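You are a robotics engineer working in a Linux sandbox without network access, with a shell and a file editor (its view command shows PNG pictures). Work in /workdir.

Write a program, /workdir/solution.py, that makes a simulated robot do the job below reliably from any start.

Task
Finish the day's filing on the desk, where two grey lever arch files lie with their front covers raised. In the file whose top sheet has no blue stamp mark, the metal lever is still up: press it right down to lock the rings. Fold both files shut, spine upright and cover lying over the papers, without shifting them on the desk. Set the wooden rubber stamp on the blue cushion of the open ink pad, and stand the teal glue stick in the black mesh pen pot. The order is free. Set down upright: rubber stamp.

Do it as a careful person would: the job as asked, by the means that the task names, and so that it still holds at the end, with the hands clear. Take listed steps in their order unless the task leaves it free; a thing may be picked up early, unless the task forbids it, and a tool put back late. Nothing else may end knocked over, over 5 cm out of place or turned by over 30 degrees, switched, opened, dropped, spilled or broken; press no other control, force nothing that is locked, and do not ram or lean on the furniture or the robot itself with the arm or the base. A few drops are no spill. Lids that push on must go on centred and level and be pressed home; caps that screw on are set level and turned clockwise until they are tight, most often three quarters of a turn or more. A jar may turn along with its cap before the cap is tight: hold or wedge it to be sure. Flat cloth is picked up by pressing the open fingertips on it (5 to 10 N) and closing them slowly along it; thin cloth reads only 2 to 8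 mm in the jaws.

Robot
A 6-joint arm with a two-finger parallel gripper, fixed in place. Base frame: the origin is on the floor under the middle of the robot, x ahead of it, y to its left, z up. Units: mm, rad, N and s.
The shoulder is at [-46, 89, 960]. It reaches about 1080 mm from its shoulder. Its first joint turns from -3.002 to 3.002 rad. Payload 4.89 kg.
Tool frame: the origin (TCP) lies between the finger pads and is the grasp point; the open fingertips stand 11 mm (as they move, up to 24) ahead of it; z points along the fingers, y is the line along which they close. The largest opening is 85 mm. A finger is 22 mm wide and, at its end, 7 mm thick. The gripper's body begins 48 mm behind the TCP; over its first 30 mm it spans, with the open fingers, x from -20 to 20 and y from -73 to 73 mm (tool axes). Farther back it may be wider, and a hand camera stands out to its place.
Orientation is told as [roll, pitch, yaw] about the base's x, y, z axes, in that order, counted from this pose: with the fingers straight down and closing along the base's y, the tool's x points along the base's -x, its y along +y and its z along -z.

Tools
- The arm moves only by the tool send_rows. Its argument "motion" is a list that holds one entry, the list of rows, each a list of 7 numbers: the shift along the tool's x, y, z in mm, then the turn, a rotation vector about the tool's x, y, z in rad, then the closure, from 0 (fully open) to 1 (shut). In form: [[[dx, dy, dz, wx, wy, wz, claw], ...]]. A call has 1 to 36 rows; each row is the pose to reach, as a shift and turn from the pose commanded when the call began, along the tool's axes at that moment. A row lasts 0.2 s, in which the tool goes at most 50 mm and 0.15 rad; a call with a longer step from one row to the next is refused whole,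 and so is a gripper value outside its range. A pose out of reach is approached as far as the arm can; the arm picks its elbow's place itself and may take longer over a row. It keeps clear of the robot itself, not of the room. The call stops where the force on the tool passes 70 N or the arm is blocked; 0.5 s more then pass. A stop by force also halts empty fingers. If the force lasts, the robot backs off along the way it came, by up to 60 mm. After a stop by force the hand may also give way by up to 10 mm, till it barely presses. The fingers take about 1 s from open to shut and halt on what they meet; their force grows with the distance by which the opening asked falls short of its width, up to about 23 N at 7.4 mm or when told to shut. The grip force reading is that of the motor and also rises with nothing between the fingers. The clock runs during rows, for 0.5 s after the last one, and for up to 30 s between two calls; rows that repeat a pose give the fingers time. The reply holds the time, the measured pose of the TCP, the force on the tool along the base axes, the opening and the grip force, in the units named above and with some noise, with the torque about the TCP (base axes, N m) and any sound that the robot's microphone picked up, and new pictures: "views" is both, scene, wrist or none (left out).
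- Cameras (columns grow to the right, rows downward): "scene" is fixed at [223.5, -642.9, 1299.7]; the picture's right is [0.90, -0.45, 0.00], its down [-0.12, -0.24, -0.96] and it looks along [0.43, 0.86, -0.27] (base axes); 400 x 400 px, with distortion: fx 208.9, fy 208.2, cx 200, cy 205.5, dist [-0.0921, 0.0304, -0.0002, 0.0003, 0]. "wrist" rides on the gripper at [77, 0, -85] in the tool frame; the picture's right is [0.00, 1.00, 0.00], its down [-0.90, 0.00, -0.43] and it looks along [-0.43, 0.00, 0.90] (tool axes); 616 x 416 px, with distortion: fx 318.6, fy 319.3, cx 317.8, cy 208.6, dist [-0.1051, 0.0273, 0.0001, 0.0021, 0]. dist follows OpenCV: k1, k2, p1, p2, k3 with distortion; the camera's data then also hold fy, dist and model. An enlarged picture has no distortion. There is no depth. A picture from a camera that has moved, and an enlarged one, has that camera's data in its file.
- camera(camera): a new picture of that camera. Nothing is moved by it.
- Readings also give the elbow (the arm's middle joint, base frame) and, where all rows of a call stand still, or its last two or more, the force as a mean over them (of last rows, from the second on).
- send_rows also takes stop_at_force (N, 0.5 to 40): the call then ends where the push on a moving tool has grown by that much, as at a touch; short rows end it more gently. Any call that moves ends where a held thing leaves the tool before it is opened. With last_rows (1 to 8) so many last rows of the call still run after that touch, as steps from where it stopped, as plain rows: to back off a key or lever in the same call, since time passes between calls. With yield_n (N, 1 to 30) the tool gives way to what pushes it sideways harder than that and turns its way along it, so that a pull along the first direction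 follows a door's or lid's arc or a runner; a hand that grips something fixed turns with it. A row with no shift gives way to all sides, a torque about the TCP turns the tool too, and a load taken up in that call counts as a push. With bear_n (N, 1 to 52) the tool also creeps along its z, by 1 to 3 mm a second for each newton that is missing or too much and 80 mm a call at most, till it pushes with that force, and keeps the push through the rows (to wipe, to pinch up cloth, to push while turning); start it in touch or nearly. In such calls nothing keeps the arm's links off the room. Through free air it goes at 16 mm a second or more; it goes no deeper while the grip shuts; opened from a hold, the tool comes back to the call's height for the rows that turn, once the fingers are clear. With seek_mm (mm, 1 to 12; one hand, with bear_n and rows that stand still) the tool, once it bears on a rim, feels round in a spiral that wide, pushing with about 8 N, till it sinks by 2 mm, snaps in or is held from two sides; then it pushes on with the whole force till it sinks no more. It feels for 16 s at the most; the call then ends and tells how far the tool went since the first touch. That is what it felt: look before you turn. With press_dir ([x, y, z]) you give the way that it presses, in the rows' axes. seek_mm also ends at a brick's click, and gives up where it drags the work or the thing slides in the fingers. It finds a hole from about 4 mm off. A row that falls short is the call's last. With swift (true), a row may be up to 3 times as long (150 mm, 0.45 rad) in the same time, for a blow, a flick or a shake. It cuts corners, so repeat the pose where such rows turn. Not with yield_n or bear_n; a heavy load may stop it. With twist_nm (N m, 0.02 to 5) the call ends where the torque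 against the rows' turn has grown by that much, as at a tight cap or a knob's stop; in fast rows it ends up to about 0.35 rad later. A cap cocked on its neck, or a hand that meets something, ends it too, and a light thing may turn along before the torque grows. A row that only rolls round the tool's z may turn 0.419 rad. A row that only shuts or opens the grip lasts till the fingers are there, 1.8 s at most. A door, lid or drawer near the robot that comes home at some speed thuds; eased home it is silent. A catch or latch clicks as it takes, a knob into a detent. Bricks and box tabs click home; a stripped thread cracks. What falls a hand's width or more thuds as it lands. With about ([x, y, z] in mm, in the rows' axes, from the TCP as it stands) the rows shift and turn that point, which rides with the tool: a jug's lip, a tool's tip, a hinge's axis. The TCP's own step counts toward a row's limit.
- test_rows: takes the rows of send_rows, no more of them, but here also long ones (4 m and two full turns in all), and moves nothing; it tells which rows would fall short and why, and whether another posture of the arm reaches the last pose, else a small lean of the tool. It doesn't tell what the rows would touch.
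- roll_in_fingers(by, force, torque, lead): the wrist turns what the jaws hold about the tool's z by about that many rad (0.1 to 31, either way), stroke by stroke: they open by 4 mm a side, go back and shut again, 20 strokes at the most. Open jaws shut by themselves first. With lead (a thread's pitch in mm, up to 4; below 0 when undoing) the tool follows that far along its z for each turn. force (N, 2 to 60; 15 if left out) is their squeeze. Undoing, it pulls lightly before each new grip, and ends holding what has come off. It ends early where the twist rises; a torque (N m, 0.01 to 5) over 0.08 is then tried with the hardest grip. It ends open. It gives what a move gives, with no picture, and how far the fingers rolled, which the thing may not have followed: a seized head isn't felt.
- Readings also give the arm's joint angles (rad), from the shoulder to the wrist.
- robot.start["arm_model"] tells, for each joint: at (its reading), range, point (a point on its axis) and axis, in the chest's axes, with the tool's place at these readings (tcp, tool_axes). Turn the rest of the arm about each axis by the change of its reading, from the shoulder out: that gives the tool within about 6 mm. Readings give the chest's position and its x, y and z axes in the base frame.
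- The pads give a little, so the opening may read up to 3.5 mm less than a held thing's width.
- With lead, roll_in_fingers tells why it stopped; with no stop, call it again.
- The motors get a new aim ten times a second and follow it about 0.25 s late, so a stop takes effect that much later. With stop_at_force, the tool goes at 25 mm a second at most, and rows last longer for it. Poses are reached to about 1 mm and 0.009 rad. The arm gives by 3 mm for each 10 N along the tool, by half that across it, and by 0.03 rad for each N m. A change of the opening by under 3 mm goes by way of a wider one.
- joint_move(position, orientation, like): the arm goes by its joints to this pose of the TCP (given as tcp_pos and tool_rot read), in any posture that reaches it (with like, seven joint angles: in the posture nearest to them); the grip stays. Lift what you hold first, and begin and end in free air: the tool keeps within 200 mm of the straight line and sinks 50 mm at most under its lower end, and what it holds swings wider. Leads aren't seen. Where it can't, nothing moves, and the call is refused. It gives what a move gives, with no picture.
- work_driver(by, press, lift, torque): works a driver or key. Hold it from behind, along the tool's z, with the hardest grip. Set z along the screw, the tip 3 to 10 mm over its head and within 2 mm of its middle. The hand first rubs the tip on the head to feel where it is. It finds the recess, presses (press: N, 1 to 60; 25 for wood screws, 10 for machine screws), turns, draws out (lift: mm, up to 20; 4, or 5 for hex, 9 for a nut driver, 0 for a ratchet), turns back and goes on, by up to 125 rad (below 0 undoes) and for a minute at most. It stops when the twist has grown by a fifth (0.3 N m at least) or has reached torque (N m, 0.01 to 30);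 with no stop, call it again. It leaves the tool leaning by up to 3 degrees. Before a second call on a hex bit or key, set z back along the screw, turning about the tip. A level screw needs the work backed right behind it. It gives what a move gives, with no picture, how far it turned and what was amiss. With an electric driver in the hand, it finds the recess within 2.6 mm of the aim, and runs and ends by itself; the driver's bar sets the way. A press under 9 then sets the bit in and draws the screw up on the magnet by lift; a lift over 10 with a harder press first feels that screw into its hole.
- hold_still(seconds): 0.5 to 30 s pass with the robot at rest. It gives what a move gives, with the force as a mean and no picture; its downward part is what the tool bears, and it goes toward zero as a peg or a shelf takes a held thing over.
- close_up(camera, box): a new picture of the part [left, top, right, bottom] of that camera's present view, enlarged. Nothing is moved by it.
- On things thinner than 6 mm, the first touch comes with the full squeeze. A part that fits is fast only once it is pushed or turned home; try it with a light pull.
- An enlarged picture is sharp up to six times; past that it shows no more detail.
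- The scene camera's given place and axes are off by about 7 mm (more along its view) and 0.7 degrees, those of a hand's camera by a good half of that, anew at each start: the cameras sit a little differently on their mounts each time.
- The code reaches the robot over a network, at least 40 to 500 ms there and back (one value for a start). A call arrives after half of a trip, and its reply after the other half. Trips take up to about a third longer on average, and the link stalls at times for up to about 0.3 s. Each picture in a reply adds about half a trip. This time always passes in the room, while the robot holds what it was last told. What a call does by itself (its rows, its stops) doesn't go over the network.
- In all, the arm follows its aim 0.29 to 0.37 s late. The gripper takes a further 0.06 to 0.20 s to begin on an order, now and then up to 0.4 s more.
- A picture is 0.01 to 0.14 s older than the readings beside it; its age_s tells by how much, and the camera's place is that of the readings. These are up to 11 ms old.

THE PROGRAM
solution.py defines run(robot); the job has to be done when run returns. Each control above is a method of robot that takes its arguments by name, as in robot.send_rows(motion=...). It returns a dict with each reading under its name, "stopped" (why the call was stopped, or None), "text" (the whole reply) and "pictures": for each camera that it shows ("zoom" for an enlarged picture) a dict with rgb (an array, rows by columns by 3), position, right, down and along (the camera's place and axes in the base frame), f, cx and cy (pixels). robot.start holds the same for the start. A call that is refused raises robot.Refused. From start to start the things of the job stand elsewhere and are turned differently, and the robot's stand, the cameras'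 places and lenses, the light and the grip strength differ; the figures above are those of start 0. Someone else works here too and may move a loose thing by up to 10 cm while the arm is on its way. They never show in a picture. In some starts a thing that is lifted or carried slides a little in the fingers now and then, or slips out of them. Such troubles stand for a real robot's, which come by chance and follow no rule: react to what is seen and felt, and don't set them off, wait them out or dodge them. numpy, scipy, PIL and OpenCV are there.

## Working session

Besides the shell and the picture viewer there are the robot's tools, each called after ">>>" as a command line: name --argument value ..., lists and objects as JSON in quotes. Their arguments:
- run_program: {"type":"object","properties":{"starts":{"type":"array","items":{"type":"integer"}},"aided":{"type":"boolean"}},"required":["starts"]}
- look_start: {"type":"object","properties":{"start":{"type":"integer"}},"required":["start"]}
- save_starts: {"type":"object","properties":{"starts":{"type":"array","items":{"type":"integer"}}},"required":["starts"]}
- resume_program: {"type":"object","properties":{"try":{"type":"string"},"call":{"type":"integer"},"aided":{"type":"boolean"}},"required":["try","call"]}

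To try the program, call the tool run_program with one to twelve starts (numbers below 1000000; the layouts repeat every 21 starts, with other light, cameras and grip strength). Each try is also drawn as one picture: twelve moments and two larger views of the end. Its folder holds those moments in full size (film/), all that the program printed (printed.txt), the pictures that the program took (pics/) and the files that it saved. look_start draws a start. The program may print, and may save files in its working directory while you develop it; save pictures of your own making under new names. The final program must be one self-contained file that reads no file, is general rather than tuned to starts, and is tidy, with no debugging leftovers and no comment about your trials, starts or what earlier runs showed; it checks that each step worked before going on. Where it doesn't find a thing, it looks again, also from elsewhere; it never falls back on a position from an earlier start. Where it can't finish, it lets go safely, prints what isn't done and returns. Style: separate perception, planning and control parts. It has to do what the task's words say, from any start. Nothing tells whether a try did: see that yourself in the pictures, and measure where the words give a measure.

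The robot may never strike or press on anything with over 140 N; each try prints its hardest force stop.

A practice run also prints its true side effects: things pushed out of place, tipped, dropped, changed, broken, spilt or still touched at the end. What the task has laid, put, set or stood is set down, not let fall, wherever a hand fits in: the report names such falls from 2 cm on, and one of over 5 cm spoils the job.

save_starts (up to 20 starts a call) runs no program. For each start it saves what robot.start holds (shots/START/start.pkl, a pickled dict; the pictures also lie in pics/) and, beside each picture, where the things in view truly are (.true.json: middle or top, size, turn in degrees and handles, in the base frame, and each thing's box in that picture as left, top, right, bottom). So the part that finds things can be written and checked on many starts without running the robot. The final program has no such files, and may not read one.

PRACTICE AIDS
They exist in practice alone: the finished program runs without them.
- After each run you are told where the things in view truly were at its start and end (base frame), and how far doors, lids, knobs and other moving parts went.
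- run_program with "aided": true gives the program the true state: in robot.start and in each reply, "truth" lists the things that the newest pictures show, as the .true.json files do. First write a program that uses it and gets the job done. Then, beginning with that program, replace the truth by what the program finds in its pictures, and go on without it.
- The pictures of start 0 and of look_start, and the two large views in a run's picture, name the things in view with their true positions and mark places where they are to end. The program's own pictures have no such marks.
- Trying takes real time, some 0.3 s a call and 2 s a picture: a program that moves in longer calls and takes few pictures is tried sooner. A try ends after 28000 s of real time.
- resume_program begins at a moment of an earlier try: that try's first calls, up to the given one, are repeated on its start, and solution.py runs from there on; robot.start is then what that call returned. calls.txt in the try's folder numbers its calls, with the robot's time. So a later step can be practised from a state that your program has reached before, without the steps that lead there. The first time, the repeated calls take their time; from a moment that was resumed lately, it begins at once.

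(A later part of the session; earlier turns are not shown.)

```bash
cd /workdir/dev; cat src/10_head.py; sed -n 1,330p src/20_perception.py
```

```text
"""Finish the filing: lock the open lever, fold both files shut, put stamp and glue stick away.

The parts, in order: measures and geometry, perception, planning, control, the job.
Lengths are in mm, angles in rad unless a name says otherwise; poses are 4 x 4 matrices.
"""
import contextlib
import copy
import itertools
from dataclasses import dataclass, field

import cv2
import numpy as np
from scipy.ndimage import gaussian_filter1d, map_coordinates, uniform_filter
from scipy.optimize import least_squares, minimize
from scipy.spatial.transform import Rotation

# ======================================================================================
# Measures
# ======================================================================================

DESK_HEIGHT = 750.0

# A file's frame lies in the middle of the fold between back board and spine: x runs along
# the fold away from the robot, y from the papers to the spine, z up.
FILE_HALF = 175.0                   # half of the fold's length
BOARD = 281.0                       # width of the back board
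COVER = 281.0                       # width of the front cover
SPINE = 70.0
CARD = 2.5                          # thickness of the boards
COVER_STOP = np.radians(108)        # angle at which the cover rests against the spine
RING_REST = np.radians(70.5)        # spine angle at which the cover comes to lie on the rings
SHUT = np.radians([93.0, 100.0])    # spine and cover angles of a shut file
SHUT_HEIGHT = 41.0                  # of a shut cover, 130 mm from the spine
ON_RINGS = 63.0                     # a cover that is higher there still lies on the rings
LEVER_PIVOT = np.array([19.0, -48.5, 17.0])
LEVER_LENGTH = 97.0
LEVER_UP = np.radians(68)

CUSHION_TOP = 14.0
POT_RADIUS = 40.0
POT_HEIGHT = 98.0
POT_FLOOR = 4.0
TRAY_HEIGHT = 330.0

FULL_OPENING = 85.0
RELEASE = 7.0                       # how much wider than a thing the fingers open to let it go
FINGER_HALF_WIDTH = 11.0
FINGER_THICKNESS = 7.0
FINGERS_DOWN = np.diag([-1.0, 1.0, -1.0])
CAMERA_PLACE = np.array([77.0, 0.0, -85.0])
CAMERA_AXES = np.array([[0.0, -0.902, -0.432], [1.0, 0.0, 0.0], [0.0, -0.432, 0.902]])
UP = np.array([0.0, 0.0, 1.0])


class Trouble(Exception):
    """A step did not go as planned."""


class Slipped(Trouble):
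    """The held thing has left the fingers."""


# ======================================================================================
# Geometry
# ======================================================================================

def unit(vector):
    vector = np.asarray(vector, float)
    return vector / np.linalg.norm(vector)


def heading(angle):
    return np.array([np.cos(angle), np.sin(angle), 0.0])


def bearing(vector):
    return float(np.arctan2(vector[1], vector[0]))


def turn(vector):
    """Rotation matrix of a rotation vector."""
    return cv2.Rodrigues(np.asarray(vector, float))[0]


def turn_between(first, second):
    """Rotation vector from one pose to another, in the axes of the first."""
    return Rotation.from_matrix(first[:3, :3].T @ second[:3, :3]).as_rotvec()


def axes_from(z, x_hint):
    z = unit(z)
    x = unit(x_hint - z * (z @ x_hint))
    return np.column_stack([x, np.cross(z, x), z])


def pose(position, axes=np.eye(3)):
    matrix = np.eye(4)
    matrix[:3, :3], matrix[:3, 3] = axes, position
    return matrix


def level_pose(x, y, z, yaw):
    return pose([x, y, z], turn(yaw * UP))


def pose_with(point, at, axes):
    """The pose with these axes whose own `point` lies at `at`."""
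    return pose(np.asarray(at, float) - axes @ np.asarray(point, float), axes)


def inverse(matrix):
    return pose(-matrix[:3, :3].T @ matrix[:3, 3], matrix[:3, :3].T)


def placed(matrix, points):
    return np.asarray(points, float) @ matrix[:3, :3].T + matrix[:3, 3]


def shifted(matrix, shift):
    return pose(matrix[:3, 3] + shift, matrix[:3, :3])


def corners(low, high):
    return np.array(list(itertools.product(*zip(low, high))), float)


def grid(low, high, step):
    """Points of a level grid at height 0, as an array of rows by columns by 3."""
    ticks = [np.arange(first, last + step / 2, step) for first, last in zip(low, high)]
    return np.stack(np.meshgrid(*ticks, [0.0], indexing="ij"), axis=-1)[:, :, 0]


def gap(first, second):
    """Distance and angle between two poses."""
    return (np.linalg.norm(first[:3, 3] - second[:3, 3]),
            np.linalg.norm(turn_between(first, second)))


def in_steps(start, poses, step, angle_step=0.11):
    """Straight stretches from `start` through `poses`, cut into short steps."""
    steps = []
    for end in poses:
        shift, spin = end[:3, 3] - start[:3, 3], turn_between(start, end)
        count = int(np.ceil(max(1.0, np.linalg.norm(shift) / step,
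                                np.linalg.norm(spin) / angle_step)))
        steps += [pose(start[:3, 3] + shift * part, start[:3, :3] @ turn(spin * part))
                  for part in np.arange(1, count + 1) / count]
        start = end
    return steps


def tip_length(opening):
    """How far the fingertips stand ahead of the TCP."""
    return 24.0 - 13.0 * (opening / FULL_OPENING) ** 2.3


def cover_frame(spine_angle, cover_angle=COVER_STOP):
    """The cover in its file's frame: y from its fold to its free edge, z to its inside."""
    return pose(SPINE * np.array([0.0, np.cos(spine_angle), np.sin(spine_angle)]),
                turn([spine_angle + cover_angle, 0.0, 0.0]))


def lever_end(angle, radius=LEVER_LENGTH):
    return LEVER_PIVOT + radius * np.array([-np.cos(angle), 0.0, np.sin(angle)])


# ======================================================================================
# Perception: pictures and colours
# ======================================================================================

def ramp(values, zero, one):
    return np.clip((values - zero) / (one - zero), 0.0, 1.0)


def tints(rgb):
    """Redness and blueness (log ratios to green) and brightness of every pixel."""
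    smooth = cv2.GaussianBlur(rgb.astype(np.float32), (0, 0), 0.8) + 4.0
    return np.dstack([np.log(smooth[..., 0] / smooth[..., 1]),
                      np.log(smooth[..., 2] / smooth[..., 1]), smooth.mean(axis=2)])


def desk_tint(rgb):
    """The tint of the desk's yellow wood under the present light, or None if none is in view."""
    pixels = tints(rgb).reshape(-1, 3)
    grey = pixels[(np.abs(pixels[:, 0] - pixels[:, 1]) < 0.3) & (pixels[:, 2] > 30)]
    offset = np.abs(pixels - np.median(grey, axis=0) - [0.18, -0.45, 0.0])
    wood = pixels[(offset[:, 0] < 0.09) & (offset[:, 1] < 0.16)]
    return np.median(wood, axis=0) if len(wood) > 0.02 * len(pixels) else None


@dataclass
class Optics:
    """What all pictures of the hand's camera share."""
    wood: np.ndarray = None
    mount: np.ndarray = field(default_factory=lambda: np.eye(4))


class View:
    """A picture of the hand's camera, its pixels sorted by colour (0 to 1 for each)."""

    def __init__(self, picture, optics, tool, opening):
        self.optics, self.tool = optics, tool
        axes = np.column_stack([picture[key] for key in ("right", "down", "along")])
        self.given = pose(picture["position"], axes)
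        self.focal = np.array([picture["f"], picture.get("fy", picture["f"])])
        self.centre = np.array([picture["cx"], picture["cy"]])
        self.distortion = picture.get("dist", np.zeros(5))
        self.clear = np.ones(picture["rgb"].shape[:2], np.float32)
        self.hide_hand(opening)
        self.sort_colours(picture["rgb"])

    @property
    def camera(self):
        return self.given @ self.optics.mount

    def project(self, points, camera=None):
        camera = self.camera if camera is None else camera
        local = (points - camera[:3, 3]) @ camera[:3, :3]
        flat = local[..., :2] / np.maximum(local[..., 2:], 1.0)
        square = np.minimum((flat ** 2).sum(axis=-1, keepdims=True), 2.5)
        k1, k2, p1, p2, _ = self.distortion
        skew = np.clip(flat, -2, 2) @ [[p2], [p1]]
        flat = flat * (1 + k1 * square + k2 * square ** 2 + 2 * skew) + square * [p2, p1]
        return np.clip(flat * self.focal + self.centre, -5000, 5000)

    def at(self, image, pixels):
        """Values of an image of this view at pixels; 0 outside."""
        return map_coordinates(image, [pixels[..., 1], pixels[..., 0]], order=1)

    def evidence(self, colour, points):
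        """For points in space: 1 if the colour shows there, -1 if not, 0 if they are not seen."""
        return self.at((2 * self.colours[colour] - 1) * self.clear, self.project(points))

    def hide(self, points):
        """Leave out of account the convex hull of these points."""
        hull = cv2.convexHull(np.round(self.project(points)).astype(np.int32))
        cv2.fillConvexPoly(self.clear, hull, 0.0)

    def without(self, hulls):
        view = copy.copy(self)
        view.clear = self.clear.copy()
        for points in hulls:
            view.hide(points)
        return view

    def hide_hand(self, opening):
        inner, tip = opening / 2, tip_length(opening)
        pad = corners((-13, inner - 1.5, tip - 40), (13, inner + 9, tip + 1))
        holder = corners((-10, inner, tip - 45), (10, inner + 17, tip - 5))
        link = corners((-20, inner - 6, -50), (20, inner / 2 + 54, tip - 46))
        for part, side in itertools.product((pad, holder, link), (-1, 1)):
            self.hide(placed(self.tool, part * [1, side, 1]))
        self.hide(placed(self.tool, corners((-20, -45, -62), (22, 45, -52))))

    def sort_colours(self, rgb):
        red, blue, light = np.moveaxis(tints(rgb) - self.optics.wood * [1, 1, 0], 2, 0)
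        wood = ramp(np.abs(red), 0.09, 0.04) * ramp(np.abs(blue), 0.3, 0.15)
        lit = light[(wood > 0.5) & (self.clear > 0)]
        usual = np.median(lit) if len(lit) > 0.05 * light.size else self.optics.wood[2]
        light = light / usual
        self.colours = {
            "wood": wood * ramp(light, 0.3, 0.45),
            "ruddy": ramp(red, 0.03, 0.09) * ramp(blue, -0.3, -0.15) * ramp(blue, 0.45, 0.3),
            "teal": ramp(red + 0.4 * np.abs(blue), -0.06, -0.18) * ramp(blue, 0.8, 0.65),
            "blue": ramp(blue, 0.6, 0.85) * ramp(red, -0.2, -0.35),
            "orange": ramp(blue, -0.4, -0.6),
            "ink": ramp(blue - red, 0.3, 1.3),
            "pale": 0.5 * ramp(blue, 0.1, 0.3),     # shared with the files, so it proves nothing
            "dark": ramp(light - 0.4 * ramp(blue, 0.0, 0.4), 0.75, 0.35),
        }
        plain = rgb.astype(np.float32) / usual
        self.contrast = [plain[..., 2] - plain[..., 0], 0.6 * plain.mean(axis=2)]


# ======================================================================================
# Perception: the desk and the files
# ======================================================================================

CELL = 4.0


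def desk_map(views, yaw):
    """From above, along axes turned by `yaw`: the places, bare wood, and what was seen."""
    points = placed(level_pose(0, 0, DESK_HEIGHT, yaw), grid((-1440, -1440), (1440, 1440), CELL))
    bare, seen = np.zeros((2, *points.shape[:2]), np.float32)
    for view in views:
        pixels = view.project(points)
        bare = np.maximum(bare, view.at(view.colours["wood"] * view.clear, pixels))
        seen = np.maximum(seen, view.at(view.clear, pixels))
    solid = cv2.erode(bare, np.ones((5, 5))) > 0.7
    labels = cv2.connectedComponents(cv2.dilate(solid.astype(np.uint8), np.ones((21, 21))))[1]
    return points, bare * (labels == np.bincount(labels[solid], minlength=1).argmax()), seen


def desk_direction(views):
    """The compass angle from the desk's front edge to its back."""
    points, bare, seen = desk_map(views, 0.0)
    smooth = cv2.GaussianBlur(bare, (0, 0), 2.0)
    along_x, along_y = np.gradient(smooth)
    weights = (along_x ** 2 + along_y ** 2) * (cv2.erode(seen, np.ones((13, 13))) > 0.9)
    votes = np.histogram(np.arctan2(along_y, along_x) % (np.pi / 2), 180, (0, np.pi / 2),
                         weights=weights)[0]
    edge = np.radians(0.5 * gaussian_filter1d(votes, 3.0, mode="wrap").argmax() + 0.25)
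    wood = points[smooth > 0.7]
    return max(edge + np.pi / 2 * np.arange(-2, 2),
               key=lambda angle: np.percentile(wood @ heading(angle), 2))


@dataclass(eq=False)
class File:
    frame: np.ndarray
    spine: float = 0.0
    cover: float = COVER_STOP

    def boards(self):
        """Frame and width of back board, spine and cover; each reaches along its frame's y."""
        return [(self.frame @ pose([0, -BOARD, 0]), BOARD),
                (self.frame @ pose([0, 0, 0], turn([self.spine, 0, 0])), SPINE),
                (self.frame @ cover_frame(self.spine, self.cover), COVER)]

    @property
    def raised(self):
        return self.spine < RING_REST / 2

    def overhang(self):
        """How far the spine reaches out from the back board."""
        return SPINE * max(np.cos(self.spine), 0.0)

    def changed(self, change):
        x, y, z, yaw, spine, cover = change
        return File(self.frame @ level_pose(x, y, z, yaw), self.spine + spine, self.cover + cover)

    def hides(self, eye, points):
        """Which points lie behind a board, or nearly so, as seen from `eye`."""
        hidden = np.zeros(len(points), bool)
        for frame, width in self.boards():
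            start, ends = placed(inverse(frame), eye), placed(inverse(frame), points)
            part = start[2] / (start[2] - ends[:, 2] + 1e-9)
            x, y, _ = (start + part[:, None] * (ends - start)).T
            hidden |= ((part > 0) & (part < 0.985) & (np.abs(x) < FILE_HALF + 6)
                       & (np.abs(y - width / 2) < width / 2 + 6))
        return hidden

    def outline(self, eye):
        """Points on the boards' outer rims as seen from `eye`, and the rims' directions."""
        points, directions = [], []
        for index, (frame, width) in enumerate(self.boards()):
            rims = [(side * FILE_HALF, y, side, 0) for side in (-1, 1)
                    for y in np.arange(12.0, width - 8, 14.0)]
            if index != 1:
                rims += [(x, width * index / 2, 0, index - 1) for x in np.arange(-161.0, 162, 14)]
            rims, local = np.array(rims), placed(inverse(frame), eye)
            facing = ((local[:2] - rims[:, :2]) * rims[:, 2:]).sum(axis=1) > 0
            depth = np.where(facing, -1, 1) * np.sign(local[2]) * CARD / 2
            points.append(placed(frame, np.column_stack([rims[:, :2], depth])))
            directions.append(rims[:, [3, 2]] @ frame[:3, :2].T)
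        return np.vstack(points), np.vstack(directions)


def spot_files(views, yaw):
    """Rough places of files: covered oblongs with bare desk beside and behind them."""
    points, bare, _ = desk_map(views, yaw)

    def mean(x, y):
        low, high = np.round(np.transpose([x, y]) / CELL).astype(int)
        return np.roll(uniform_filter(bare, high - low), -((low + high) // 2), (0, 1))

    score = ((1 - mean((-FILE_HALF, FILE_HALF), (-BOARD, 0))) ** 3
             * mean((-120, FILE_HALF), (-BOARD - 20, -BOARD))
             * mean((FILE_HALF, FILE_HALF + 20), (-BOARD, -40)))
    files = []
    while score.max() > 0.3:
        x, y, _ = best = points[np.unravel_index(score.argmax(), score.shape)]
        files.append(File(level_pose(x, y, DESK_HEIGHT + 1.0, yaw)))
        score[np.linalg.norm(points - best, axis=2) < 300] = 0.0
    return files


def find_edges(view, points, directions, reach):
    """Across each edge point: the normal, the pixel of the sharpest change, and its strength."""
    pixels = view.project(points)
    along = view.project(points + directions) - pixels
    along /= np.linalg.norm(along, axis=1, keepdims=True) + 1e-9
    normals = along[:, ::-1] * [1, -1]
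    steps = np.arange(-reach - 1.5, reach + 1.6, 0.5)
    probes = (pixels[:, None, None] + steps[:, None, None] * normals[:, None, None]
              + np.arange(-2, 3)[:, None] * along[:, None, None])
    profiles = np.array([view.at(image, probes).mean(axis=2) for image in view.contrast])
    change = np.linalg.norm(profiles[..., 4:] - profiles[..., :-4], axis=0)
    steps = steps[2:-2]
    best = 1 + (change * (1 - 0.4 * (steps / reach) ** 2))[:, 1:-1].argmax(axis=1)
    before, peak, after = (change[np.arange(len(best)), best + step] for step in (-1, 0, 1))
    offset = steps[best] + np.clip(0.25 * (after - before) / (2 * peak - before - after + 1e-6),
                                   -0.5, 0.5)
    strength = np.where(view.at(view.clear, probes).min(axis=(1, 2)) > 0.9, peak, np.nan)
    return normals, pixels + offset[:, None] * normals, strength


def fit_files(views, files, others=(), calibrate=False):
    """Fit files to the edges in the views, if asked with the camera's place on its mount.

    Returns the fitted files and, for each, the share of its visible outline that was found.
    """
    optics = views[0].optics
    mount = optics.mount
    spread = np.concatenate([np.repeat([4.0, 0.006], 3) * (1.0 if calibrate else 1e-3),
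                             *[[20.0, 20.0, 0.5, 0.05, 0.005, 0.02]] * len(files)])

    def unpack(values):
        changes = (values * spread).reshape(-1, 6)
        return (mount @ pose(changes[0, :3], turn(changes[0, 3:])),
                [file.changed(change) for file, change in zip(files, changes[1:])])

    def match(fitted, reach):
        matches, counts = [], np.zeros((len(files), 2))
        for view, (index, file) in itertools.product(views, enumerate(fitted)):
            eye = view.camera[:3, 3]
            points, directions = file.outline(eye)
            normals, pixels, strength = find_edges(view, points, directions, reach)
            visible = np.isfinite(strength) & ~np.any(
                [other.hides(eye, points) for other in [*fitted, *others]], axis=0)
            good = visible & (strength > 0.04)
            leeway = np.maximum(1.2, 2.0 * view.focal[0] / np.linalg.norm(points - eye, axis=1))
            near = np.linalg.norm(pixels - view.project(points), axis=1) < leeway
            counts[index] += (good & near).sum(), visible.sum()
            matches.append((view, index, eye, good, normals[good], pixels[good]))
        return matches, counts[:, 0] / np.maximum(counts[:, 1], 30)

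    def misses(values, matches, scale):
        trial, fitted = unpack(values)
        errors = np.concatenate([
            ((view.project(fitted[index].outline(eye)[0][good], view.given @ trial) - pixels)
             * normals).sum(axis=1) for view, index, eye, good, normals, pixels in matches])
        return np.append(np.sign(errors) * scale * np.sqrt(np.log1p((errors / scale) ** 2)), values)

    values = np.zeros(len(spread))
    for reach in (12, 8, 5, 3, 2):
        matches = match(unpack(values)[1], reach)[0]
        values = least_squares(misses, values, args=(matches, reach / 4), max_nfev=8).x
        optics.mount = unpack(values)[0]
    fitted = unpack(values)[1]
    return fitted, match(fitted, 4)[1]


def ink_area(views, file):
    """The area of blue ink on a file's top sheet that shows in every view of the whole sheet."""
    sheet = placed(file.frame, grid((-150, -260), (150, -70), 2.0).reshape(-1, 3) + 3.0 * UP)
    areas = []
    for view in views:
        pixels = view.project(sheet)
        shown = (view.at(view.clear, pixels) > 0.9) & ~file.hides(view.camera[:3, 3], sheet)
        if shown.mean() > 0.9:
            ink = view.at(view.colours["ink"], pixels[shown])
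            areas.append(4.0 * np.sum(ink > np.median(ink) + 0.12))
    return min(areas, default=None)


@dataclass
class Desk:
    """The desk top between two corners in its frame, and the letter trays on it."""
    frame: np.ndarray
    low: np.ndarray
    high: np.ndarray
    trays: list


def measure_desk(views, yaw):
    points, bare, _ = desk_map(views, yaw)
    frame = level_pose(0, 0, DESK_HEIGHT, yaw)
    local = placed(inverse(frame), points)[..., :2]
    wood = local[cv2.erode(bare, np.ones((5, 5))) > 0.7]
    low, high = wood.min(axis=0) - 2 * CELL, wood.max(axis=0) + 2 * CELL
    votes = np.array([view.evidence("orange", points) for view in views])
    orange = ((votes.max(axis=0) > 0.5) & (votes.min(axis=0) > -0.5)).astype(np.uint8)
    tray = local[cv2.erode(orange, np.ones((5, 5))) > 0]
    trays = [(tray.min(axis=0) - 25.0, tray.max(axis=0) + 25.0)] if len(tray) else []
    return Desk(frame, low, high, trays)


# ======================================================================================
# Perception: the small things
# ======================================================================================

def lathe(*profile):
    """Points of a turned shape, from (radius, height) pairs."""
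    return np.array([radius * heading(angle) + height * UP for radius, height in profile
                     for angle in np.arange(16) * np.pi / 8])


def hoop(inner, outer, low, high):
    """The convex pieces of a ring."""
    rounds = lathe((inner, low), (inner, high), (outer, low), (outer, high)).reshape(4, 16, 3)
    return [rounds[:, [index - 1, index]].reshape(-1, 3) for index in range(16)]


def lying(axis, angle, points):
```

```bash
cd /workdir/dev; sed -n 330,580p src/20_perception.py
```

```text
def lying(axis, angle, points):
    """The pose of a shape that is tipped over about an axis and rests on the ground."""
    axes = turn(angle * np.array(axis, float))
    return pose(-(points @ axes[2]).min() * UP, axes)


@dataclass(eq=False)
class Kind:
    """How a thing looks: convex pieces by colour (the telling colour last), a point amid that
    colour, and the turns that tip it over."""
    name: str
    pieces: dict
    mark: tuple
    round: bool
    tumbles: tuple = ()
    width: float = 0.0              # of the part that is gripped,
    hold: float = 0.0               # the height of that part,
    depth: float = 0.0              # and how far past it the fingertips reach

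    @property
    def colour(self):
        return list(self.pieces)[-1]

    @property
    def points(self):
        return np.vstack([piece for pieces in self.pieces.values() for piece in pieces])

    @property
    def rests(self):
        return [np.eye(4)] + [lying(axis, angle, self.points) for axis, angle in self.tumbles]

    def travel(self, first, second):
        """How far the mark moves from one pose to another."""
        return np.linalg.norm(placed(second, self.mark) - placed(first, self.mark))


STAMP = Kind("rubber stamp",
             {"ruddy": [corners((-29, -13.5, 5.5), (29, 13.5, 17)), lathe((7.2, 17), (7.2, 36)),
                        lathe((7.2, 36), (12.3, 50), (15, 58), (15, 64), (12, 71), (5, 76.5))]},
             mark=(0, 0, 61), round=False, width=30.0, hold=61.0, depth=13.0,
             tumbles=(((1, 0, 0), 1.59), ((0, 1, 0), 1.93)))
GLUE = Kind("glue stick",
            {"pale": [lathe((12.2, 0), (12.2, 61))], "teal": [lathe((12, 61), (12, 97))]},
            mark=(0, 0, 80), round=True, width=24.5, hold=88.0, depth=8.0,
            tumbles=(((1, 0, 0), np.pi / 2),))
PAD = Kind("ink pad", {"blue": [corners((-51, -32, CUSHION_TOP), (51, 32, CUSHION_TOP))]},
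           mark=(0, 0, CUSHION_TOP), round=False)
POT = Kind("pen pot", {"dark": [lathe((39, 0), (39, 8)), *hoop(37, 40, 91, POT_HEIGHT)]},
           mark=(0, 0, 4), round=True)
HOMES = {STAMP: PAD, GLUE: POT}


def overlap(kind, frame, view):
    """Pixel counts: those that agree with a thing's silhouette less those that do not,
    and of its telling colour those that should show, and all."""
    hulls = {colour: [cv2.convexHull(view.project(placed(frame, piece)).astype(np.float32))[:, 0]
                      for piece in pieces] for colour, pieces in kind.pieces.items()}
    outline = np.vstack([hull for group in hulls.values() for hull in group])
    whole = max(map(cv2.contourArea, hulls[kind.colour]))
    low = np.clip(outline.min(axis=0) - 2, 0, view.clear.shape[::-1]).astype(int)
    high = np.clip(outline.max(axis=0) + 3, 0, view.clear.shape[::-1]).astype(int)
    if np.any(high <= low):
        return np.zeros(3)
    crop = np.s_[low[1]:high[1], low[0]:high[0]]
    clear, agreed = view.clear[crop], 0.0
    for colour, group in hulls.items():
        fine = np.zeros(np.multiply(clear.shape, 3), np.uint8)
        for hull in group:
            cv2.fillConvexPoly(fine, np.round((3 * (hull - low) + 1) * 16).astype(np.int32),
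                               255, shift=4)
        mask = cv2.resize(fine, clear.shape[::-1], interpolation=cv2.INTER_AREA) / 255.0
        agreed = agreed + mask * (2 * view.colours[colour][crop] - 1 - agreed)
    return np.array([np.sum(agreed * clear), np.sum(mask * clear), whole])


@dataclass
class Sighting:
    frame: np.ndarray
    area: float                     # pixels that speak for it less those that speak against it
    quality: float                  # the same as a share of what should show, at most 1
    shown: float                    # the share of it that is in view


def fit_shape(kind, views, frame_of, steps):
    """Vary the numbers that `frame_of` makes a pose of till the silhouette fits best.

    What the views say nothing about stays near zero.
    """
    def counts(values):
        return sum(overlap(kind, frame_of(values * steps), view) for view in views)

    values = np.zeros(len(steps))
    size = max(counts(values)[1], 1.0)
    for scale in (1.0, -0.4):
        simplex = np.vstack([values, values + scale * np.eye(len(steps))])
        values = minimize(lambda trial: 0.003 * trial @ trial - counts(trial)[0] / size, values,
                          method="Nelder-Mead",
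                          options={"initial_simplex": simplex, "xatol": 0.04, "fatol": 0.002}).x
    area, seen, whole = counts(values)
    return Sighting(frame_of(values * steps), area, area / max(seen, 100.0), seen / max(whole, 1.0))


def refit(kind, views, frame):
    """Fit a thing by sliding and turning it on what it rests on."""
    pivot = pose(placed(frame, kind.mark))
    turns = not (kind.round and frame[2, 2] > 0.9)

    def frame_of(values):
        return pivot @ level_pose(*values[:2], 0, values[-1] * turns) @ inverse(pivot) @ frame

    return fit_shape(kind, views, frame_of, np.array([4.0, 4.0, 0.15][:2 + turns]))


def search(kind, views, places):
    """The best sighting of a thing, in any of its ways to rest, on any of the places."""
    probes = [(colour, 0.7 * piece[::3] + 0.3 * piece.mean(axis=0), piece.var(axis=0).sum())
              for colour, pieces in kind.pieces.items() for piece in pieces]
    sightings = []
    for rest in kind.rests:
        mark = placed(rest, kind.mark)
        votes = sum(view.evidence(kind.colour, places + mark[2] * UP) for view in views)
        likely = places[np.argsort(-votes)[:500], None]
        count = 24 if rest[2, 2] < 0.9 else 1 if kind.round else 12
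        options = []
        for yaw in np.arange(count) * np.pi / 12:
            frame = level_pose(0, 0, 0, yaw) @ shifted(rest, mark * [-1, -1, 0])
            scores = sum(size * view.evidence(colour, likely + placed(frame, points)).mean(axis=1)
                         for view in views for colour, points, size in probes)
            options.append((scores.max(), shifted(frame, likely[scores.argmax(), 0])))
        sightings.append(refit(kind, views, max(options, key=lambda option: option[0])[1]))
    return max(sightings, key=lambda one: one.area * (1.0 if one.frame[2, 2] > 0.9 else 0.9))


def with_lid_ahead(views, pad):
    """The pad's frame, turned so that its y points to the dark lid."""
    lid = grid((-40, 50), (40, 95), 5.0) + 5.0 * UP
    return max((pad, pad @ level_pose(0, 0, 0, np.pi)), key=lambda frame: sum(
        view.evidence("dark", placed(frame, lid)).mean() for view in views))


def fit_in_hand(kind, view, grip):
    """Fit a held thing, which can slide along the pads and swivel between them."""
    pivot = pose([0, 0, tip_length(kind.width) - kind.depth])

    def frame_of(values):
        x, y, z, swivel, spin = values
        slid = pivot @ pose([x, y, z], turn([0, swivel, 0])) @ inverse(pivot)
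        return view.tool @ slid @ grip @ level_pose(0, 0, 0, spin)

    return fit_shape(kind, [view], frame_of, np.array([2.0, 0.7, 3.0, 0.06, 0.08]))


class Load:
    """A held thing and its pose in the tool frame."""

    def __init__(self, kind, grip):
        """`grip` is the pose before the pads have drawn the thing to their middle."""
        axes = axes_from(grip[:3, 2] * [1, 0, 1], grip[:3, 0])
        self.kind, self.seen = kind, None
        self.grip = pose_with(kind.hold * UP, placed(grip, kind.hold * UP) * [1, 0, 1], axes)

    def update(self, view):
        """Follow slides by how the thing's picture differs from the first one in this grip."""
        sighting = fit_in_hand(self.kind, view, self.grip if self.seen is None else self.seen)
        if sighting.quality < SURE:
            return
        seen = inverse(view.tool) @ sighting.frame
        if self.seen is None:
            self.seen = seen
        elif self.kind.travel(self.seen, seen) > 7.0 or seen[:3, 2] @ self.seen[:3, 2] < 0.9975:
            self.grip, self.seen = seen @ inverse(self.seen) @ self.grip, seen


# ======================================================================================
# Perception: what is known of the scene
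# ======================================================================================

PAD_BODY = ((-56.0, -37.0, 0.0), (56.0, 110.0, 17.0))
SURE = 0.25


@dataclass
class Scene:
    desk: Desk
    files: list                     # from right to left
    things: dict = field(default_factory=dict)      # poses by kind
    doubted: list = field(default_factory=list)     # kinds that may have moved since
    misjudged: list = field(default_factory=list)   # kinds, once for each doubt that proved wrong
    lost: list = field(default_factory=list)        # kinds that no search has found

    def places(self, kind):
        """Points on which a thing of this kind could rest, some 5 mm apart."""
        points = placed(self.desk.frame, grid(self.desk.low, self.desk.high, 5.0).reshape(-1, 3))
        for file in self.files:
            x, y, _ = placed(inverse(file.frame), points).T
            points = points[(np.abs(x) > FILE_HALF) | (y < -BOARD) | (y > file.overhang())]
        if kind in HOMES and PAD in self.things:
            x, y, _ = placed(inverse(self.things[PAD]), points).T
            points[(np.abs(x) < PAD_BODY[1][0]) & (np.abs(y) < -PAD_BODY[0][1]), 2] += CUSHION_TOP
        if kind is GLUE and POT in self.things:
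            inside = np.linalg.norm(points - self.things[POT][:3, 3], axis=1) < POT_RADIUS
            points[inside, 2] += POT_FLOOR
        return points

    def cleared(self, kind, views):
        """The views without the things that may hide the pad or pot, or be mistaken for it."""
        hulls = [placed(self.things[other], 1.08 * piece) for other in HOMES
                 if other in self.things and kind not in HOMES
                 for pieces in other.pieces.values() for piece in pieces]
        if kind is POT and PAD in self.things:
            hulls.append(placed(self.things[PAD], corners(*PAD_BODY)))
        return [view.without(hulls) for view in views]

    def find(self, kind, views, near=None):
        """Search the desk, or the part of it near a point; tells whether the thing was found."""
        places = self.places(kind)
        if near is not None:
            places = places[np.linalg.norm((places - near)[:, :2], axis=1) < 170.0]
        sighting = search(kind, self.cleared(kind, views), places)
        if sighting.quality < SURE or sighting.shown * len(views) < 0.5:
            return False
        if kind in self.things and kind.travel(self.things[kind], sighting.frame) < 5.0:
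            self.misjudged.append(kind)
        self.things[kind] = with_lid_ahead(views, sighting.frame) if kind is PAD else sighting.frame
        return True

    def confirm(self, kind, view):
        """Whether a thing still is where it was; None if the view does not show that place."""
        views = self.cleared(kind, [view])
        _, seen, whole = overlap(kind, self.things[kind], views[0])
        if seen < max(0.25 * whole, 150.0):
            return None
        sighting = refit(kind, views, self.things[kind])
        travel, wrong = kind.travel(self.things[kind], sighting.frame), self.misjudged.count(kind)
        if sighting.quality < SURE - 0.4 * wrong or travel > 12.0 + 6.0 * wrong:
            return False
        if sighting.shown > 0.5 and sighting.quality > SURE and travel < 12.0:
            self.things[kind] = sighting.frame
        return True

    def doubt(self, kind):
        if kind not in self.doubted:
            self.doubted.append(kind)

    def is_home(self, kind):
        """Whether the stamp stands on the cushion, or the glue stick in the pot."""
        frame = inverse(self.things[HOMES[kind]]) @ self.things[kind]
        if kind is GLUE:
            return np.linalg.norm(placed(frame, kind.mark)[:2]) < POT_RADIUS - 3.0
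        x, y, z = frame[:3, 3]
        return frame[2, 2] > 0.9 and abs(x) < 18.0 and abs(y) < 13.0 and z > CUSHION_TOP / 2
```

```bash
cd /workdir/dev; cat src/30_planning.py
```

```text
# ======================================================================================
# Planning: the arm's reach, what is in the way, and the hand's paths
# ======================================================================================

class Kinematics:
    """The arm in its elbow-up posture; joints are listed as in the robot's readings."""

    def __init__(self, start):
        model = start["arm_model"]
        points, axes = np.array(model["point"]), np.array(model["axis"])
        side = axes[1]
        self.base = np.array(start["chest position"]) + points[0]
        self.upper = np.linalg.norm(np.cross(points[3] - points[1], side))
        self.fore = np.linalg.norm(np.cross(points[4] - points[3], side))
        self.aside = (points[6] - points[0]) @ side
        self.wrist = abs((points[6] - points[5]) @ axes[5])
        self.hand = (np.array(model["tcp"]) - points[5]) @ axes[6]
        self.low, self.high = np.array(model["range"]).T + [[0.04], [-0.04]]
        self.low[[2, 3, 5]] = 0.0, 0.16, 0.3
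        self.high[[2, 3, 5]] = 0.0, 2.7, 2.7

    def joints(self, tool):
        """Joint angles for a tool pose, or None if it is out of reach."""
        x, z = tool[:3, 0], tool[:3, 2]
        centre = tool[:3, 3] - self.hand * z - self.base
        radius = np.hypot(centre[0], centre[1])
        if radius < 1.5 * self.aside:
            return None
        swing = bearing(centre) - np.arcsin(self.aside / radius)
        out, side = heading(swing), heading(swing + np.pi / 2)
        link = unit(z[2] * -out + (z @ out) * UP + 1e-9)
        ahead, above = (centre - self.wrist * link) @ out, centre[2] - self.wrist * link[2]
        bend = ((ahead ** 2 + above ** 2 - self.upper ** 2 - self.fore ** 2)
                / (2 * self.upper * self.fore))
        if abs(bend) >= 1:
            return None
        elbow = np.arccos(bend)
        shoulder = np.arctan2(ahead, above) - np.arctan2(self.fore * np.sin(elbow),
                                                         self.upper + self.fore * bend)
        pitch = shoulder + elbow + np.pi / 2 - np.arctan2(link @ out, link[2])
        roll = np.arctan2(link @ tool[:3, 1], -link @ x)
        angles = np.array([swing, shoulder, 0.0, elbow, pitch, np.arccos(z @ side), roll])
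        return angles if np.all((angles >= self.low) & (angles <= self.high)) else None

    def skeleton(self, angles):
        """Tool pose, and the points elbow, end of forearm, wrist and root of the hand."""
        swing, shoulder, _, elbow, pitch, lean, roll = angles
        out, side = heading(swing), heading(swing + np.pi / 2)

        def slope(angle):
            return np.sin(angle) * out + np.cos(angle) * UP

        middle = self.base + self.upper * slope(shoulder)
        end = middle + self.fore * slope(shoulder + elbow)
        link_angle = shoulder + elbow - pitch + np.pi / 2
        link = slope(link_angle)
        root = end + self.aside * side + self.wrist * link
        z = np.cos(lean) * side + np.sin(lean) * slope(link_angle + np.pi / 2)
        tool = pose(root + self.hand * z, axes_from(z, turn(roll * z) @ -link))
        return tool, np.array([middle, end, end + self.aside * side, root])

    def strain(self, poses):
        """How near the poses come to the arm's limits: 0 when at ease, inf when past them."""
        worst = 0.0
        for tool in poses:
            angles = self.joints(tool)
            if angles is None:
                return np.inf
            excess = [1.5 * (0.7 - angles[3]), angles[3] - 2.35, abs(angles[0]) - 1.7,
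                      abs(angles[5] - np.pi / 2) - 0.7, abs(angles[6]) - 2.75]
            worst = max(worst, 2.0 * np.sum(np.maximum(excess, 0.0)))
        return worst


def hand_spheres(opening):
    """Spheres (x, y, z, radius) that fill the gripper and its camera, in the tool frame."""
    inner, tip = opening / 2, tip_length(opening)
    spheres = [(80, 0, -95, 32), (50, 0, -115, 25), (0, 0, -100, 45), (0, 0, -145, 50),
               (0, 0, -190, 52)]
    for side in (-1, 1):
        spheres += [(x, side * (inner + 3.5), tip - back, 3.5)
                    for x in (-7.5, 0, 7.5) for back in (3.5, 11, 19, 27, 35)]
        spheres += [(x, side * (inner + 10), tip - back, 4.5)
                    for x in (-3, 3) for back in (11, 19, 27, 35)]
        spheres += [(x, side * (inner + 10), tip - 48, 11) for x in (-8, 8)]
        spheres += [(0, side * (0.25 * opening + 32), -50, 20), (0, side * 22, -68, 22)]
    return np.array(spheres, float)


@dataclass
class Box:
    """A solid block between two corners that are given in a frame."""
    frame: np.ndarray
    low: tuple
    high: tuple

    def distance(self, points):
        local = (points - self.frame[:3, 3]) @ self.frame[:3, :3]
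        outside = np.maximum(self.low - local, local - self.high)
        return np.linalg.norm(np.maximum(outside, 0), axis=1) + np.minimum(outside.max(1), 0)


@dataclass
class Tube:
    """A round wall about a frame's z; solid when the inner radius is negative."""
    frame: np.ndarray
    inner: float
    outer: float
    height: float

    def distance(self, points):
        local = (points - self.frame[:3, 3]) @ self.frame[:3, :3]
        radius = np.hypot(local[:, 0], local[:, 1])
        across = np.maximum(self.inner - radius, radius - self.outer)
        along = np.maximum(-local[:, 2], local[:, 2] - self.height)
        return (np.hypot(np.maximum(across, 0), np.maximum(along, 0))
                + np.minimum(np.maximum(across, along), 0))


class Space:
    """Free space for the arm with a given opening and load among given solids."""

    def __init__(self, kinematics, solids, opening, load=None):
        self.kinematics, self.solids = kinematics, solids
        self.spheres = hand_spheres(opening)
        if load is not None:
            self.spheres = np.vstack([self.spheres, load])

    def clearance(self, poses):
        """The least distance between the arm at these poses and any solid."""
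        points, radii = [], []
        for tool in poses:
            angles = self.kinematics.joints(tool)
            if angles is None:
                return -np.inf
            elbow, end, wrist, root = self.kinematics.skeleton(angles)[1]
            links = [*np.linspace(elbow, end, 6), (end + wrist) / 2, wrist, root]
            points += [placed(tool, self.spheres[:, :3]), links]
            radii += [self.spheres[:, 3], np.full(len(links), 62.0)]
        points, radii = np.vstack(points), np.concatenate(radii)
        return min((solid.distance(points) - radii).min() for solid in self.solids)

    def admitted(self, plans, margin):
        return (plan for plan in plans if self.clearance(plan) > margin)

    def raised(self, tool, height):
        """The pose lifted to a height, and drawn in toward the robot as far as that needs."""
        lifted = shifted(tool, max(0.0, height - tool[2, 3]) * UP)
        inward = -heading(bearing(tool[:3, 3] - self.kinematics.base))
        for distance in range(0, 400, 10):
            if self.kinematics.joints(shifted(lifted, distance * inward)) is not None:
                return shifted(lifted, distance * inward)
        return tool

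    def swing(self, start, goal):
        """Poses on the way from one pose to another when all joints turn evenly."""
        first, last = self.kinematics.joints(start), self.kinematics.joints(goal)
        if first is None or last is None:
            return in_steps(start, [goal], 40.0)
        distance, angle = gap(start, goal)
        count = int(2 + max(distance / 35.0, angle / 0.1, np.abs(last - first).max() / 0.12))
        parts = np.arange(1, count) / count
        parts = 0.5 * parts + 0.5 * parts ** 2 * (3 - 2 * parts)
        return [self.kinematics.skeleton(first + (last - first) * part)[0]
                for part in parts] + [goal]

    def routes(self, start, goal, margin=22.0):
        """Clear ways from one pose to another, the lowest first."""
        leaving = min(margin, self.clearance([start]) - 3.0)
        arriving = min(margin, self.clearance([goal]) - 3.0)
        lowest = min(start[2, 3], goal[2, 3])
        for height in lowest + np.array([0, 30, 60, 100, 150, 210, 280, 360, 450]):
            first, last = self.raised(start, height), self.raised(goal, height)
            if height == lowest:
                first, last = start, goal
            rise = in_steps(start, [first], 30.0) if gap(start, first)[0] > 1 else []
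            sink = in_steps(last, [goal], 30.0) if gap(last, goal)[0] > 1 else []
            across = self.swing(first, last)
            if (self.clearance(across) >= min(leaving, arriving)
                    and (not rise or self.clearance(rise) >= leaving)
                    and (not sink or self.clearance(sink) >= arriving)):
                yield rise + across + sink


def room_solids(desk):
    """The desk, the walls at its right and back, and the letter trays."""
    (front, right), (back, left) = desk.low, desk.high
    return [Box(desk.frame, (front, right, -100), (back, left, 0)),
            Box(desk.frame, (-2000, right - 500, -800), (2000, right, 2000)),
            Box(desk.frame, (back, -2000, -800), (back + 500, 2000, 2000)),
            *(Box(desk.frame, (*low, 0), (*high, TRAY_HEIGHT)) for low, high in desk.trays)]


def file_solids(file):
    if not file.raised:
        return [Box(file.frame, (-FILE_HALF, -BOARD, 0), (FILE_HALF, 0, 0.7 * SPINE)),
                Box(file.frame, (-FILE_HALF, -BOARD * (0.5 if file.spine > 1.5 else 1.0), 0),
                    (FILE_HALF, file.overhang(), SPINE + CARD))]
    return [Box(file.frame, (-90, -70, 0), (60, 0, 115)), *board_solids(file)]


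def board_solids(file):
    return [Box(frame, (-FILE_HALF, 0, -CARD), (FILE_HALF, width, CARD))
            for frame, width in file.boards()]


def thing_solid(kind, frame):
    if kind is POT:
        return Tube(frame, POT_RADIUS - 3.0, POT_RADIUS, POT_HEIGHT)
    if kind is PAD:
        return Box(frame, *PAD_BODY)
    return Box(frame, kind.points.min(axis=0) - 3.0, kind.points.max(axis=0) + 3.0)


def scene_solids(scene, but=()):
    """All that is in the way; till the small things are found, a slab stands for them."""
    solids = room_solids(scene.desk)
    solids += [solid for file in scene.files if file not in but for solid in file_solids(file)]
    solids += [thing_solid(kind, frame) for kind, frame in scene.things.items() if kind not in but]
    if not scene.things:
        right, left = (placed(inverse(scene.desk.frame), file.frame[:3, 3])[1]
                       for file in scene.files)
        solids.append(Box(scene.desk.frame, (scene.desk.low[0], right + SPINE, 0),
                          (scene.desk.high[0], left - BOARD, POT_HEIGHT + 5)))
    return solids


def load_spheres(load):
    """Spheres that fill a held thing, in the tool frame."""
    kind = load.kind
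    spheres = [(0, 0, z, kind.width / 2) for z in np.arange(kind.width / 2, kind.hold, 12.0)]
    if kind is STAMP:
        spheres += [(x, y, 10, 10) for x in (-23, 0, 23) for y in (-8, 8)]
    spheres = np.array(spheres, float)
    return np.column_stack([placed(load.grip, spheres[:, :3]), spheres[:, 3]])


def cheapest(options):
    return sorted((pair for pair in options if pair[0] < np.inf), key=lambda pair: pair[0])


def ranked(kinematics, options):
    """The plans of (cost, poses) pairs that are in reach, the easiest first."""
    return [poses for _, poses in cheapest((cost + kinematics.strain(poses), poses)
                                           for cost, poses in options)]


def view_pose(target, direction, slope, distance, roll=0.0):
    """Tool pose whose camera sees `target` just above the fingers.

    The camera looks toward the compass angle `direction`, leaning by `slope` from straight down.
    """
    def ray(angle):
        return np.sin(angle) * heading(direction) - np.cos(angle) * UP

    sight = ray(slope)
    along, down = ray(slope + 0.15), ray(slope + 0.15 + np.pi / 2)
    camera = turn(roll * sight) @ np.column_stack([np.cross(down, along), down, along])
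    axes = Rotation.from_matrix(camera @ CAMERA_AXES.T).as_matrix()
    return pose_with(CAMERA_PLACE, target - distance * sight, axes)


def view_plans(kinematics, target, direction, slope, distance, roll=0.0):
    """Viewpoints for a target, as near to the wished one as the arm allows."""
    options = []
    for swing, lean, scale in itertools.product((0, -0.25, 0.25, -0.5, 0.5, -0.8, 0.8),
                                                (0, 0.15, 0.3, 0.45, 0.6), (1.0, 0.85, 1.2)):
        tool = view_pose(target, direction + swing, slope + lean, distance * scale, roll)
        options.append((abs(swing) + 1.5 * lean + 2 * abs(scale - 1), [tool]))
    return ranked(kinematics, options)


def fingertip_toward(axes, direction):
    """The point on the rim of the shut fingertips that leads in a direction."""
    x, y, _ = direction @ axes
    scale = 1.0 / max(abs(x) / FINGER_HALF_WIDTH, abs(y) / FINGER_THICKNESS, 0.01)
    return np.array([x * scale, y * scale, tip_length(0)])


def lever_plans(kinematics, file):
    """Paths of the shut fingers: over the lever, behind it, then along its arc.

    The arc winds in a little, so that friction turns the push downward and the file stays put.
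    """
    options = []
    for ahead, aside, roll in itertools.product((0.3, 0.45, 0.6), (0.35, 0.45, 0.55),
                                                (0.0, 0.4, 0.8)):
        axes = axes_from([np.tan(ahead), np.tan(aside), -1.0], -heading(np.pi / 2 - roll))
        edge = fingertip_toward(axes, -heading(0.0))
        arc = [pose_with(edge, lever_end(angle, LEVER_LENGTH - 6.0 * (LEVER_UP - angle)), axes)
               for angle in np.radians(np.arange(80, 7, -6))]
        path = [shifted(arc[0], -50.0 * axes[:, 2])] + arc
        options.append((ahead + 2 * aside + roll, [file @ tool for tool in path]))
    return ranked(kinematics, options)


FORK_OPENING = 40.0


def fork_plans(kinematics, file):
    """Paths of the parted fingers: round the cover's near edge, down with it, and away.

    One finger tips the cover over, the other then bears it till it lies on the rings.
    """
    rest = np.array([0.0, -FORK_OPENING / 2, tip_length(FORK_OPENING) - 15.0])
    away = -55.0 * heading(0.0)
    options = []
    for pitch, swing in itertools.product((0.65, 0.78, 0.9, 1.0), (0, -0.2, 0.2, -0.4, 0.4)):
        z = np.cos(pitch) * heading(swing) - np.sin(pitch) * UP
        arc = []
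        for angle in np.linspace(np.radians(7.5), RING_REST + np.radians(2.5), 23):
            cover = cover_frame(angle)
            arc.append(pose_with(rest, placed(cover, [-FILE_HALF, 150.0, CARD / 2]),
                                 axes_from(z, -cover[:3, 1])))
        path = [shifted(arc[0], away)] + arc + [shifted(arc[-1], away)]
        options.append((2 * abs(pitch - 0.76) + abs(swing), [file @ tool for tool in path]))
    return ranked(kinematics, options)


def press_plans(kinematics, file, points):
    """Poses that bring the lowest corner of the shut fingers to points in a file's frame."""
    options = []
    for ahead, aside in itertools.product((0.15, 0.3, 0.45, 0.6, 0.75), (0.0, 0.2, -0.2)):
        axes = axes_from([np.tan(ahead), np.tan(aside), -1.0], -heading(0.0))
        corner = [FINGER_HALF_WIDTH, -FINGER_THICKNESS * np.sign(aside), tip_length(0)]
        options.append((ahead + 2 * abs(aside),
                        [file @ pose_with(corner, point, axes) for point in points]))
    return ranked(kinematics, options)


LIFT = 60.0
HOVER = 30.0


def opening_for(kind):
    return kind.width + 26.0


def grips(kind):
    """Ways to hold a thing across its axis: a cost, and the thing's pose in the tool frame."""
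    options = []
    for tilt, spin, side in itertools.product((0.0, 0.2, 0.35, 0.5, 0.65, 0.79, 0.92, np.pi / 2),
                                              np.arange(24) * np.pi / 12, (1, -1)):
        z = np.sin(tilt) * heading(spin) - np.cos(tilt) * UP
        axes = axes_from(z, -side * (np.cos(tilt) * heading(spin) + np.sin(tilt) * UP))
        for depth in (kind.depth, 6.5, 3.5) if tilt > 0.7 else (kind.depth,):
            tool = pose_with([0, 0, tip_length(kind.width) - depth], kind.hold * UP, axes)
            options.append((0.08 * (kind.depth - depth), inverse(tool)))
    return options


@dataclass
class Goal:
    """A pose for a thing, and from how far above it the thing is lowered."""
    cost: float
    frame: np.ndarray
    hover: float = HOVER


class GraspPlanner:
    """Chooses how to hold a thing so that the hand fits where it is and where it goes.

    Its plans are two tool poses each: one above, and one at the thing's place.
    """

    def __init__(self, kinematics, scene, kind):
        self.kinematics, self.kind = kinematics, kind
        solids = scene_solids(scene, but=[kind])
        self.picking = [Space(kinematics, solids, width) for width in (opening_for(kind), kind.width)]
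        self.placing = [Space(kinematics, solids, kind.width + RELEASE)]
        self.efforts = {}

    def effort(self, plan, spaces):
        """How awkward a plan is (inf if it cannot be done), and the wrist's roll in it."""
        key = np.round(np.array(plan)[:, :3] * [100, 100, 100, 1] + 0.01).astype(int).tobytes()
        if key not in self.efforts:
            self.efforts[key] = self.judge(plan, spaces)
        return self.efforts[key]

    def judge(self, plan, spaces):
        tool = plan[-1]
        tilt = np.arccos(np.clip(-tool[2, 2], -1, 1))
        if tilt > 1.05 or abs(tool[2, 1]) > 0.1:
            return np.inf, 0.0
        room = min(space.clearance(plan) for space in spaces)
        if room < 1.0:
            return np.inf, 0.0
        roll = self.kinematics.joints(tool)[6]
        flat_view = max(0.0, np.arccos(-tool[2, :3] @ CAMERA_AXES[:, 2]) - 0.7)
        return (self.kinematics.strain(plan) + tilt + 2.0 * flat_view + 0.05 * abs(roll)
                + 0.06 * max(0.0, 15.0 - room)), roll

    def placings(self, roll, grip, goals):
        """(cost, plan) pairs that set the thing down, for a hand that starts with this roll."""
        release, options = inverse(grip), []
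        for goal in goals:
            tool = goal.frame @ release
            plan = [shifted(tool, goal.hover * UP), tool]
            effort, last_roll = self.effort(plan, self.placing)
            options.append((goal.cost + effort + 0.25 * abs(last_roll - roll), plan))
        return cheapest(options)

    def pickings(self, frame, goals):
        """(cost, plan) pairs that pick the thing up so that it can reach one of the goals."""
        options = []
        for cost, grip in grips(self.kind):
            tool = frame @ inverse(grip)
            plan = [shifted(tool, LIFT * UP), tool]
            effort, roll = self.effort(plan, self.picking)
            if effort < np.inf:
                options += [(cost + effort + more, plan)
                            for more, _ in self.placings(roll, grip, goals)[:1]]
        return cheapest(options)


def home_goals(kinematics, scene, kind):
    """Goals for the stamp along the cushion, or for the glue stick near the pot's middle."""
    home = scene.things[HOMES[kind]]
    if kind is STAMP:
        return [Goal(3 * abs(askew), home @ level_pose(0, 0, CUSHION_TOP, flip + askew))
                for flip in (0, np.pi) for askew in (0, np.pi / 12, -np.pi / 12)]
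    outward = heading(bearing(home[:3, 3] - kinematics.base))
    return [Goal(0.01 * offset, shifted(home, offset * outward) @ level_pose(0, 0, POT_FLOOR, yaw),
                 POT_HEIGHT + 12.0)
            for offset in (0.0, 7.0) for yaw in np.arange(24) * np.pi / 12]


def parking_goals(kinematics, scene, kind, near):
    """Goals on free desk in easy reach: first upright ones, then lying with the foot nearest."""
    places = scene.places(PAD)[::7]
    solids = scene_solids(scene, but=[kind])[1:]
    free = np.min([solid.distance(places + 10.0 * UP) for solid in solids], axis=0)
    from_edge = placed(inverse(scene.desk.frame), places)[:, 0] - scene.desk.low[0]
    reach = np.linalg.norm((places - kinematics.base)[:, :2], axis=1)
    spot = places[np.argmax(5 * np.minimum(free, 90.0) + 3 * np.minimum(from_edge, 150.0)
                            - np.maximum(reach, 750.0) - 0.3 * np.linalg.norm(places - near, axis=1))]
    outward = heading(bearing(spot - kinematics.base))
    upright, flat = [], []
    for rest, yaw in itertools.product(kind.rests, np.arange(24) * np.pi / 12):
        goal = level_pose(*spot, yaw) @ shifted(rest, placed(rest, kind.hold / 2 * UP) * [-1, -1, 0])
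        if goal[2, 2] > 0.9:
            upright.append(Goal(0.0, goal))
        elif goal[:3, 2] @ outward > 0.4:
            flat.append(Goal(1 - goal[:3, 2] @ outward, goal))
    return upright, flat
```

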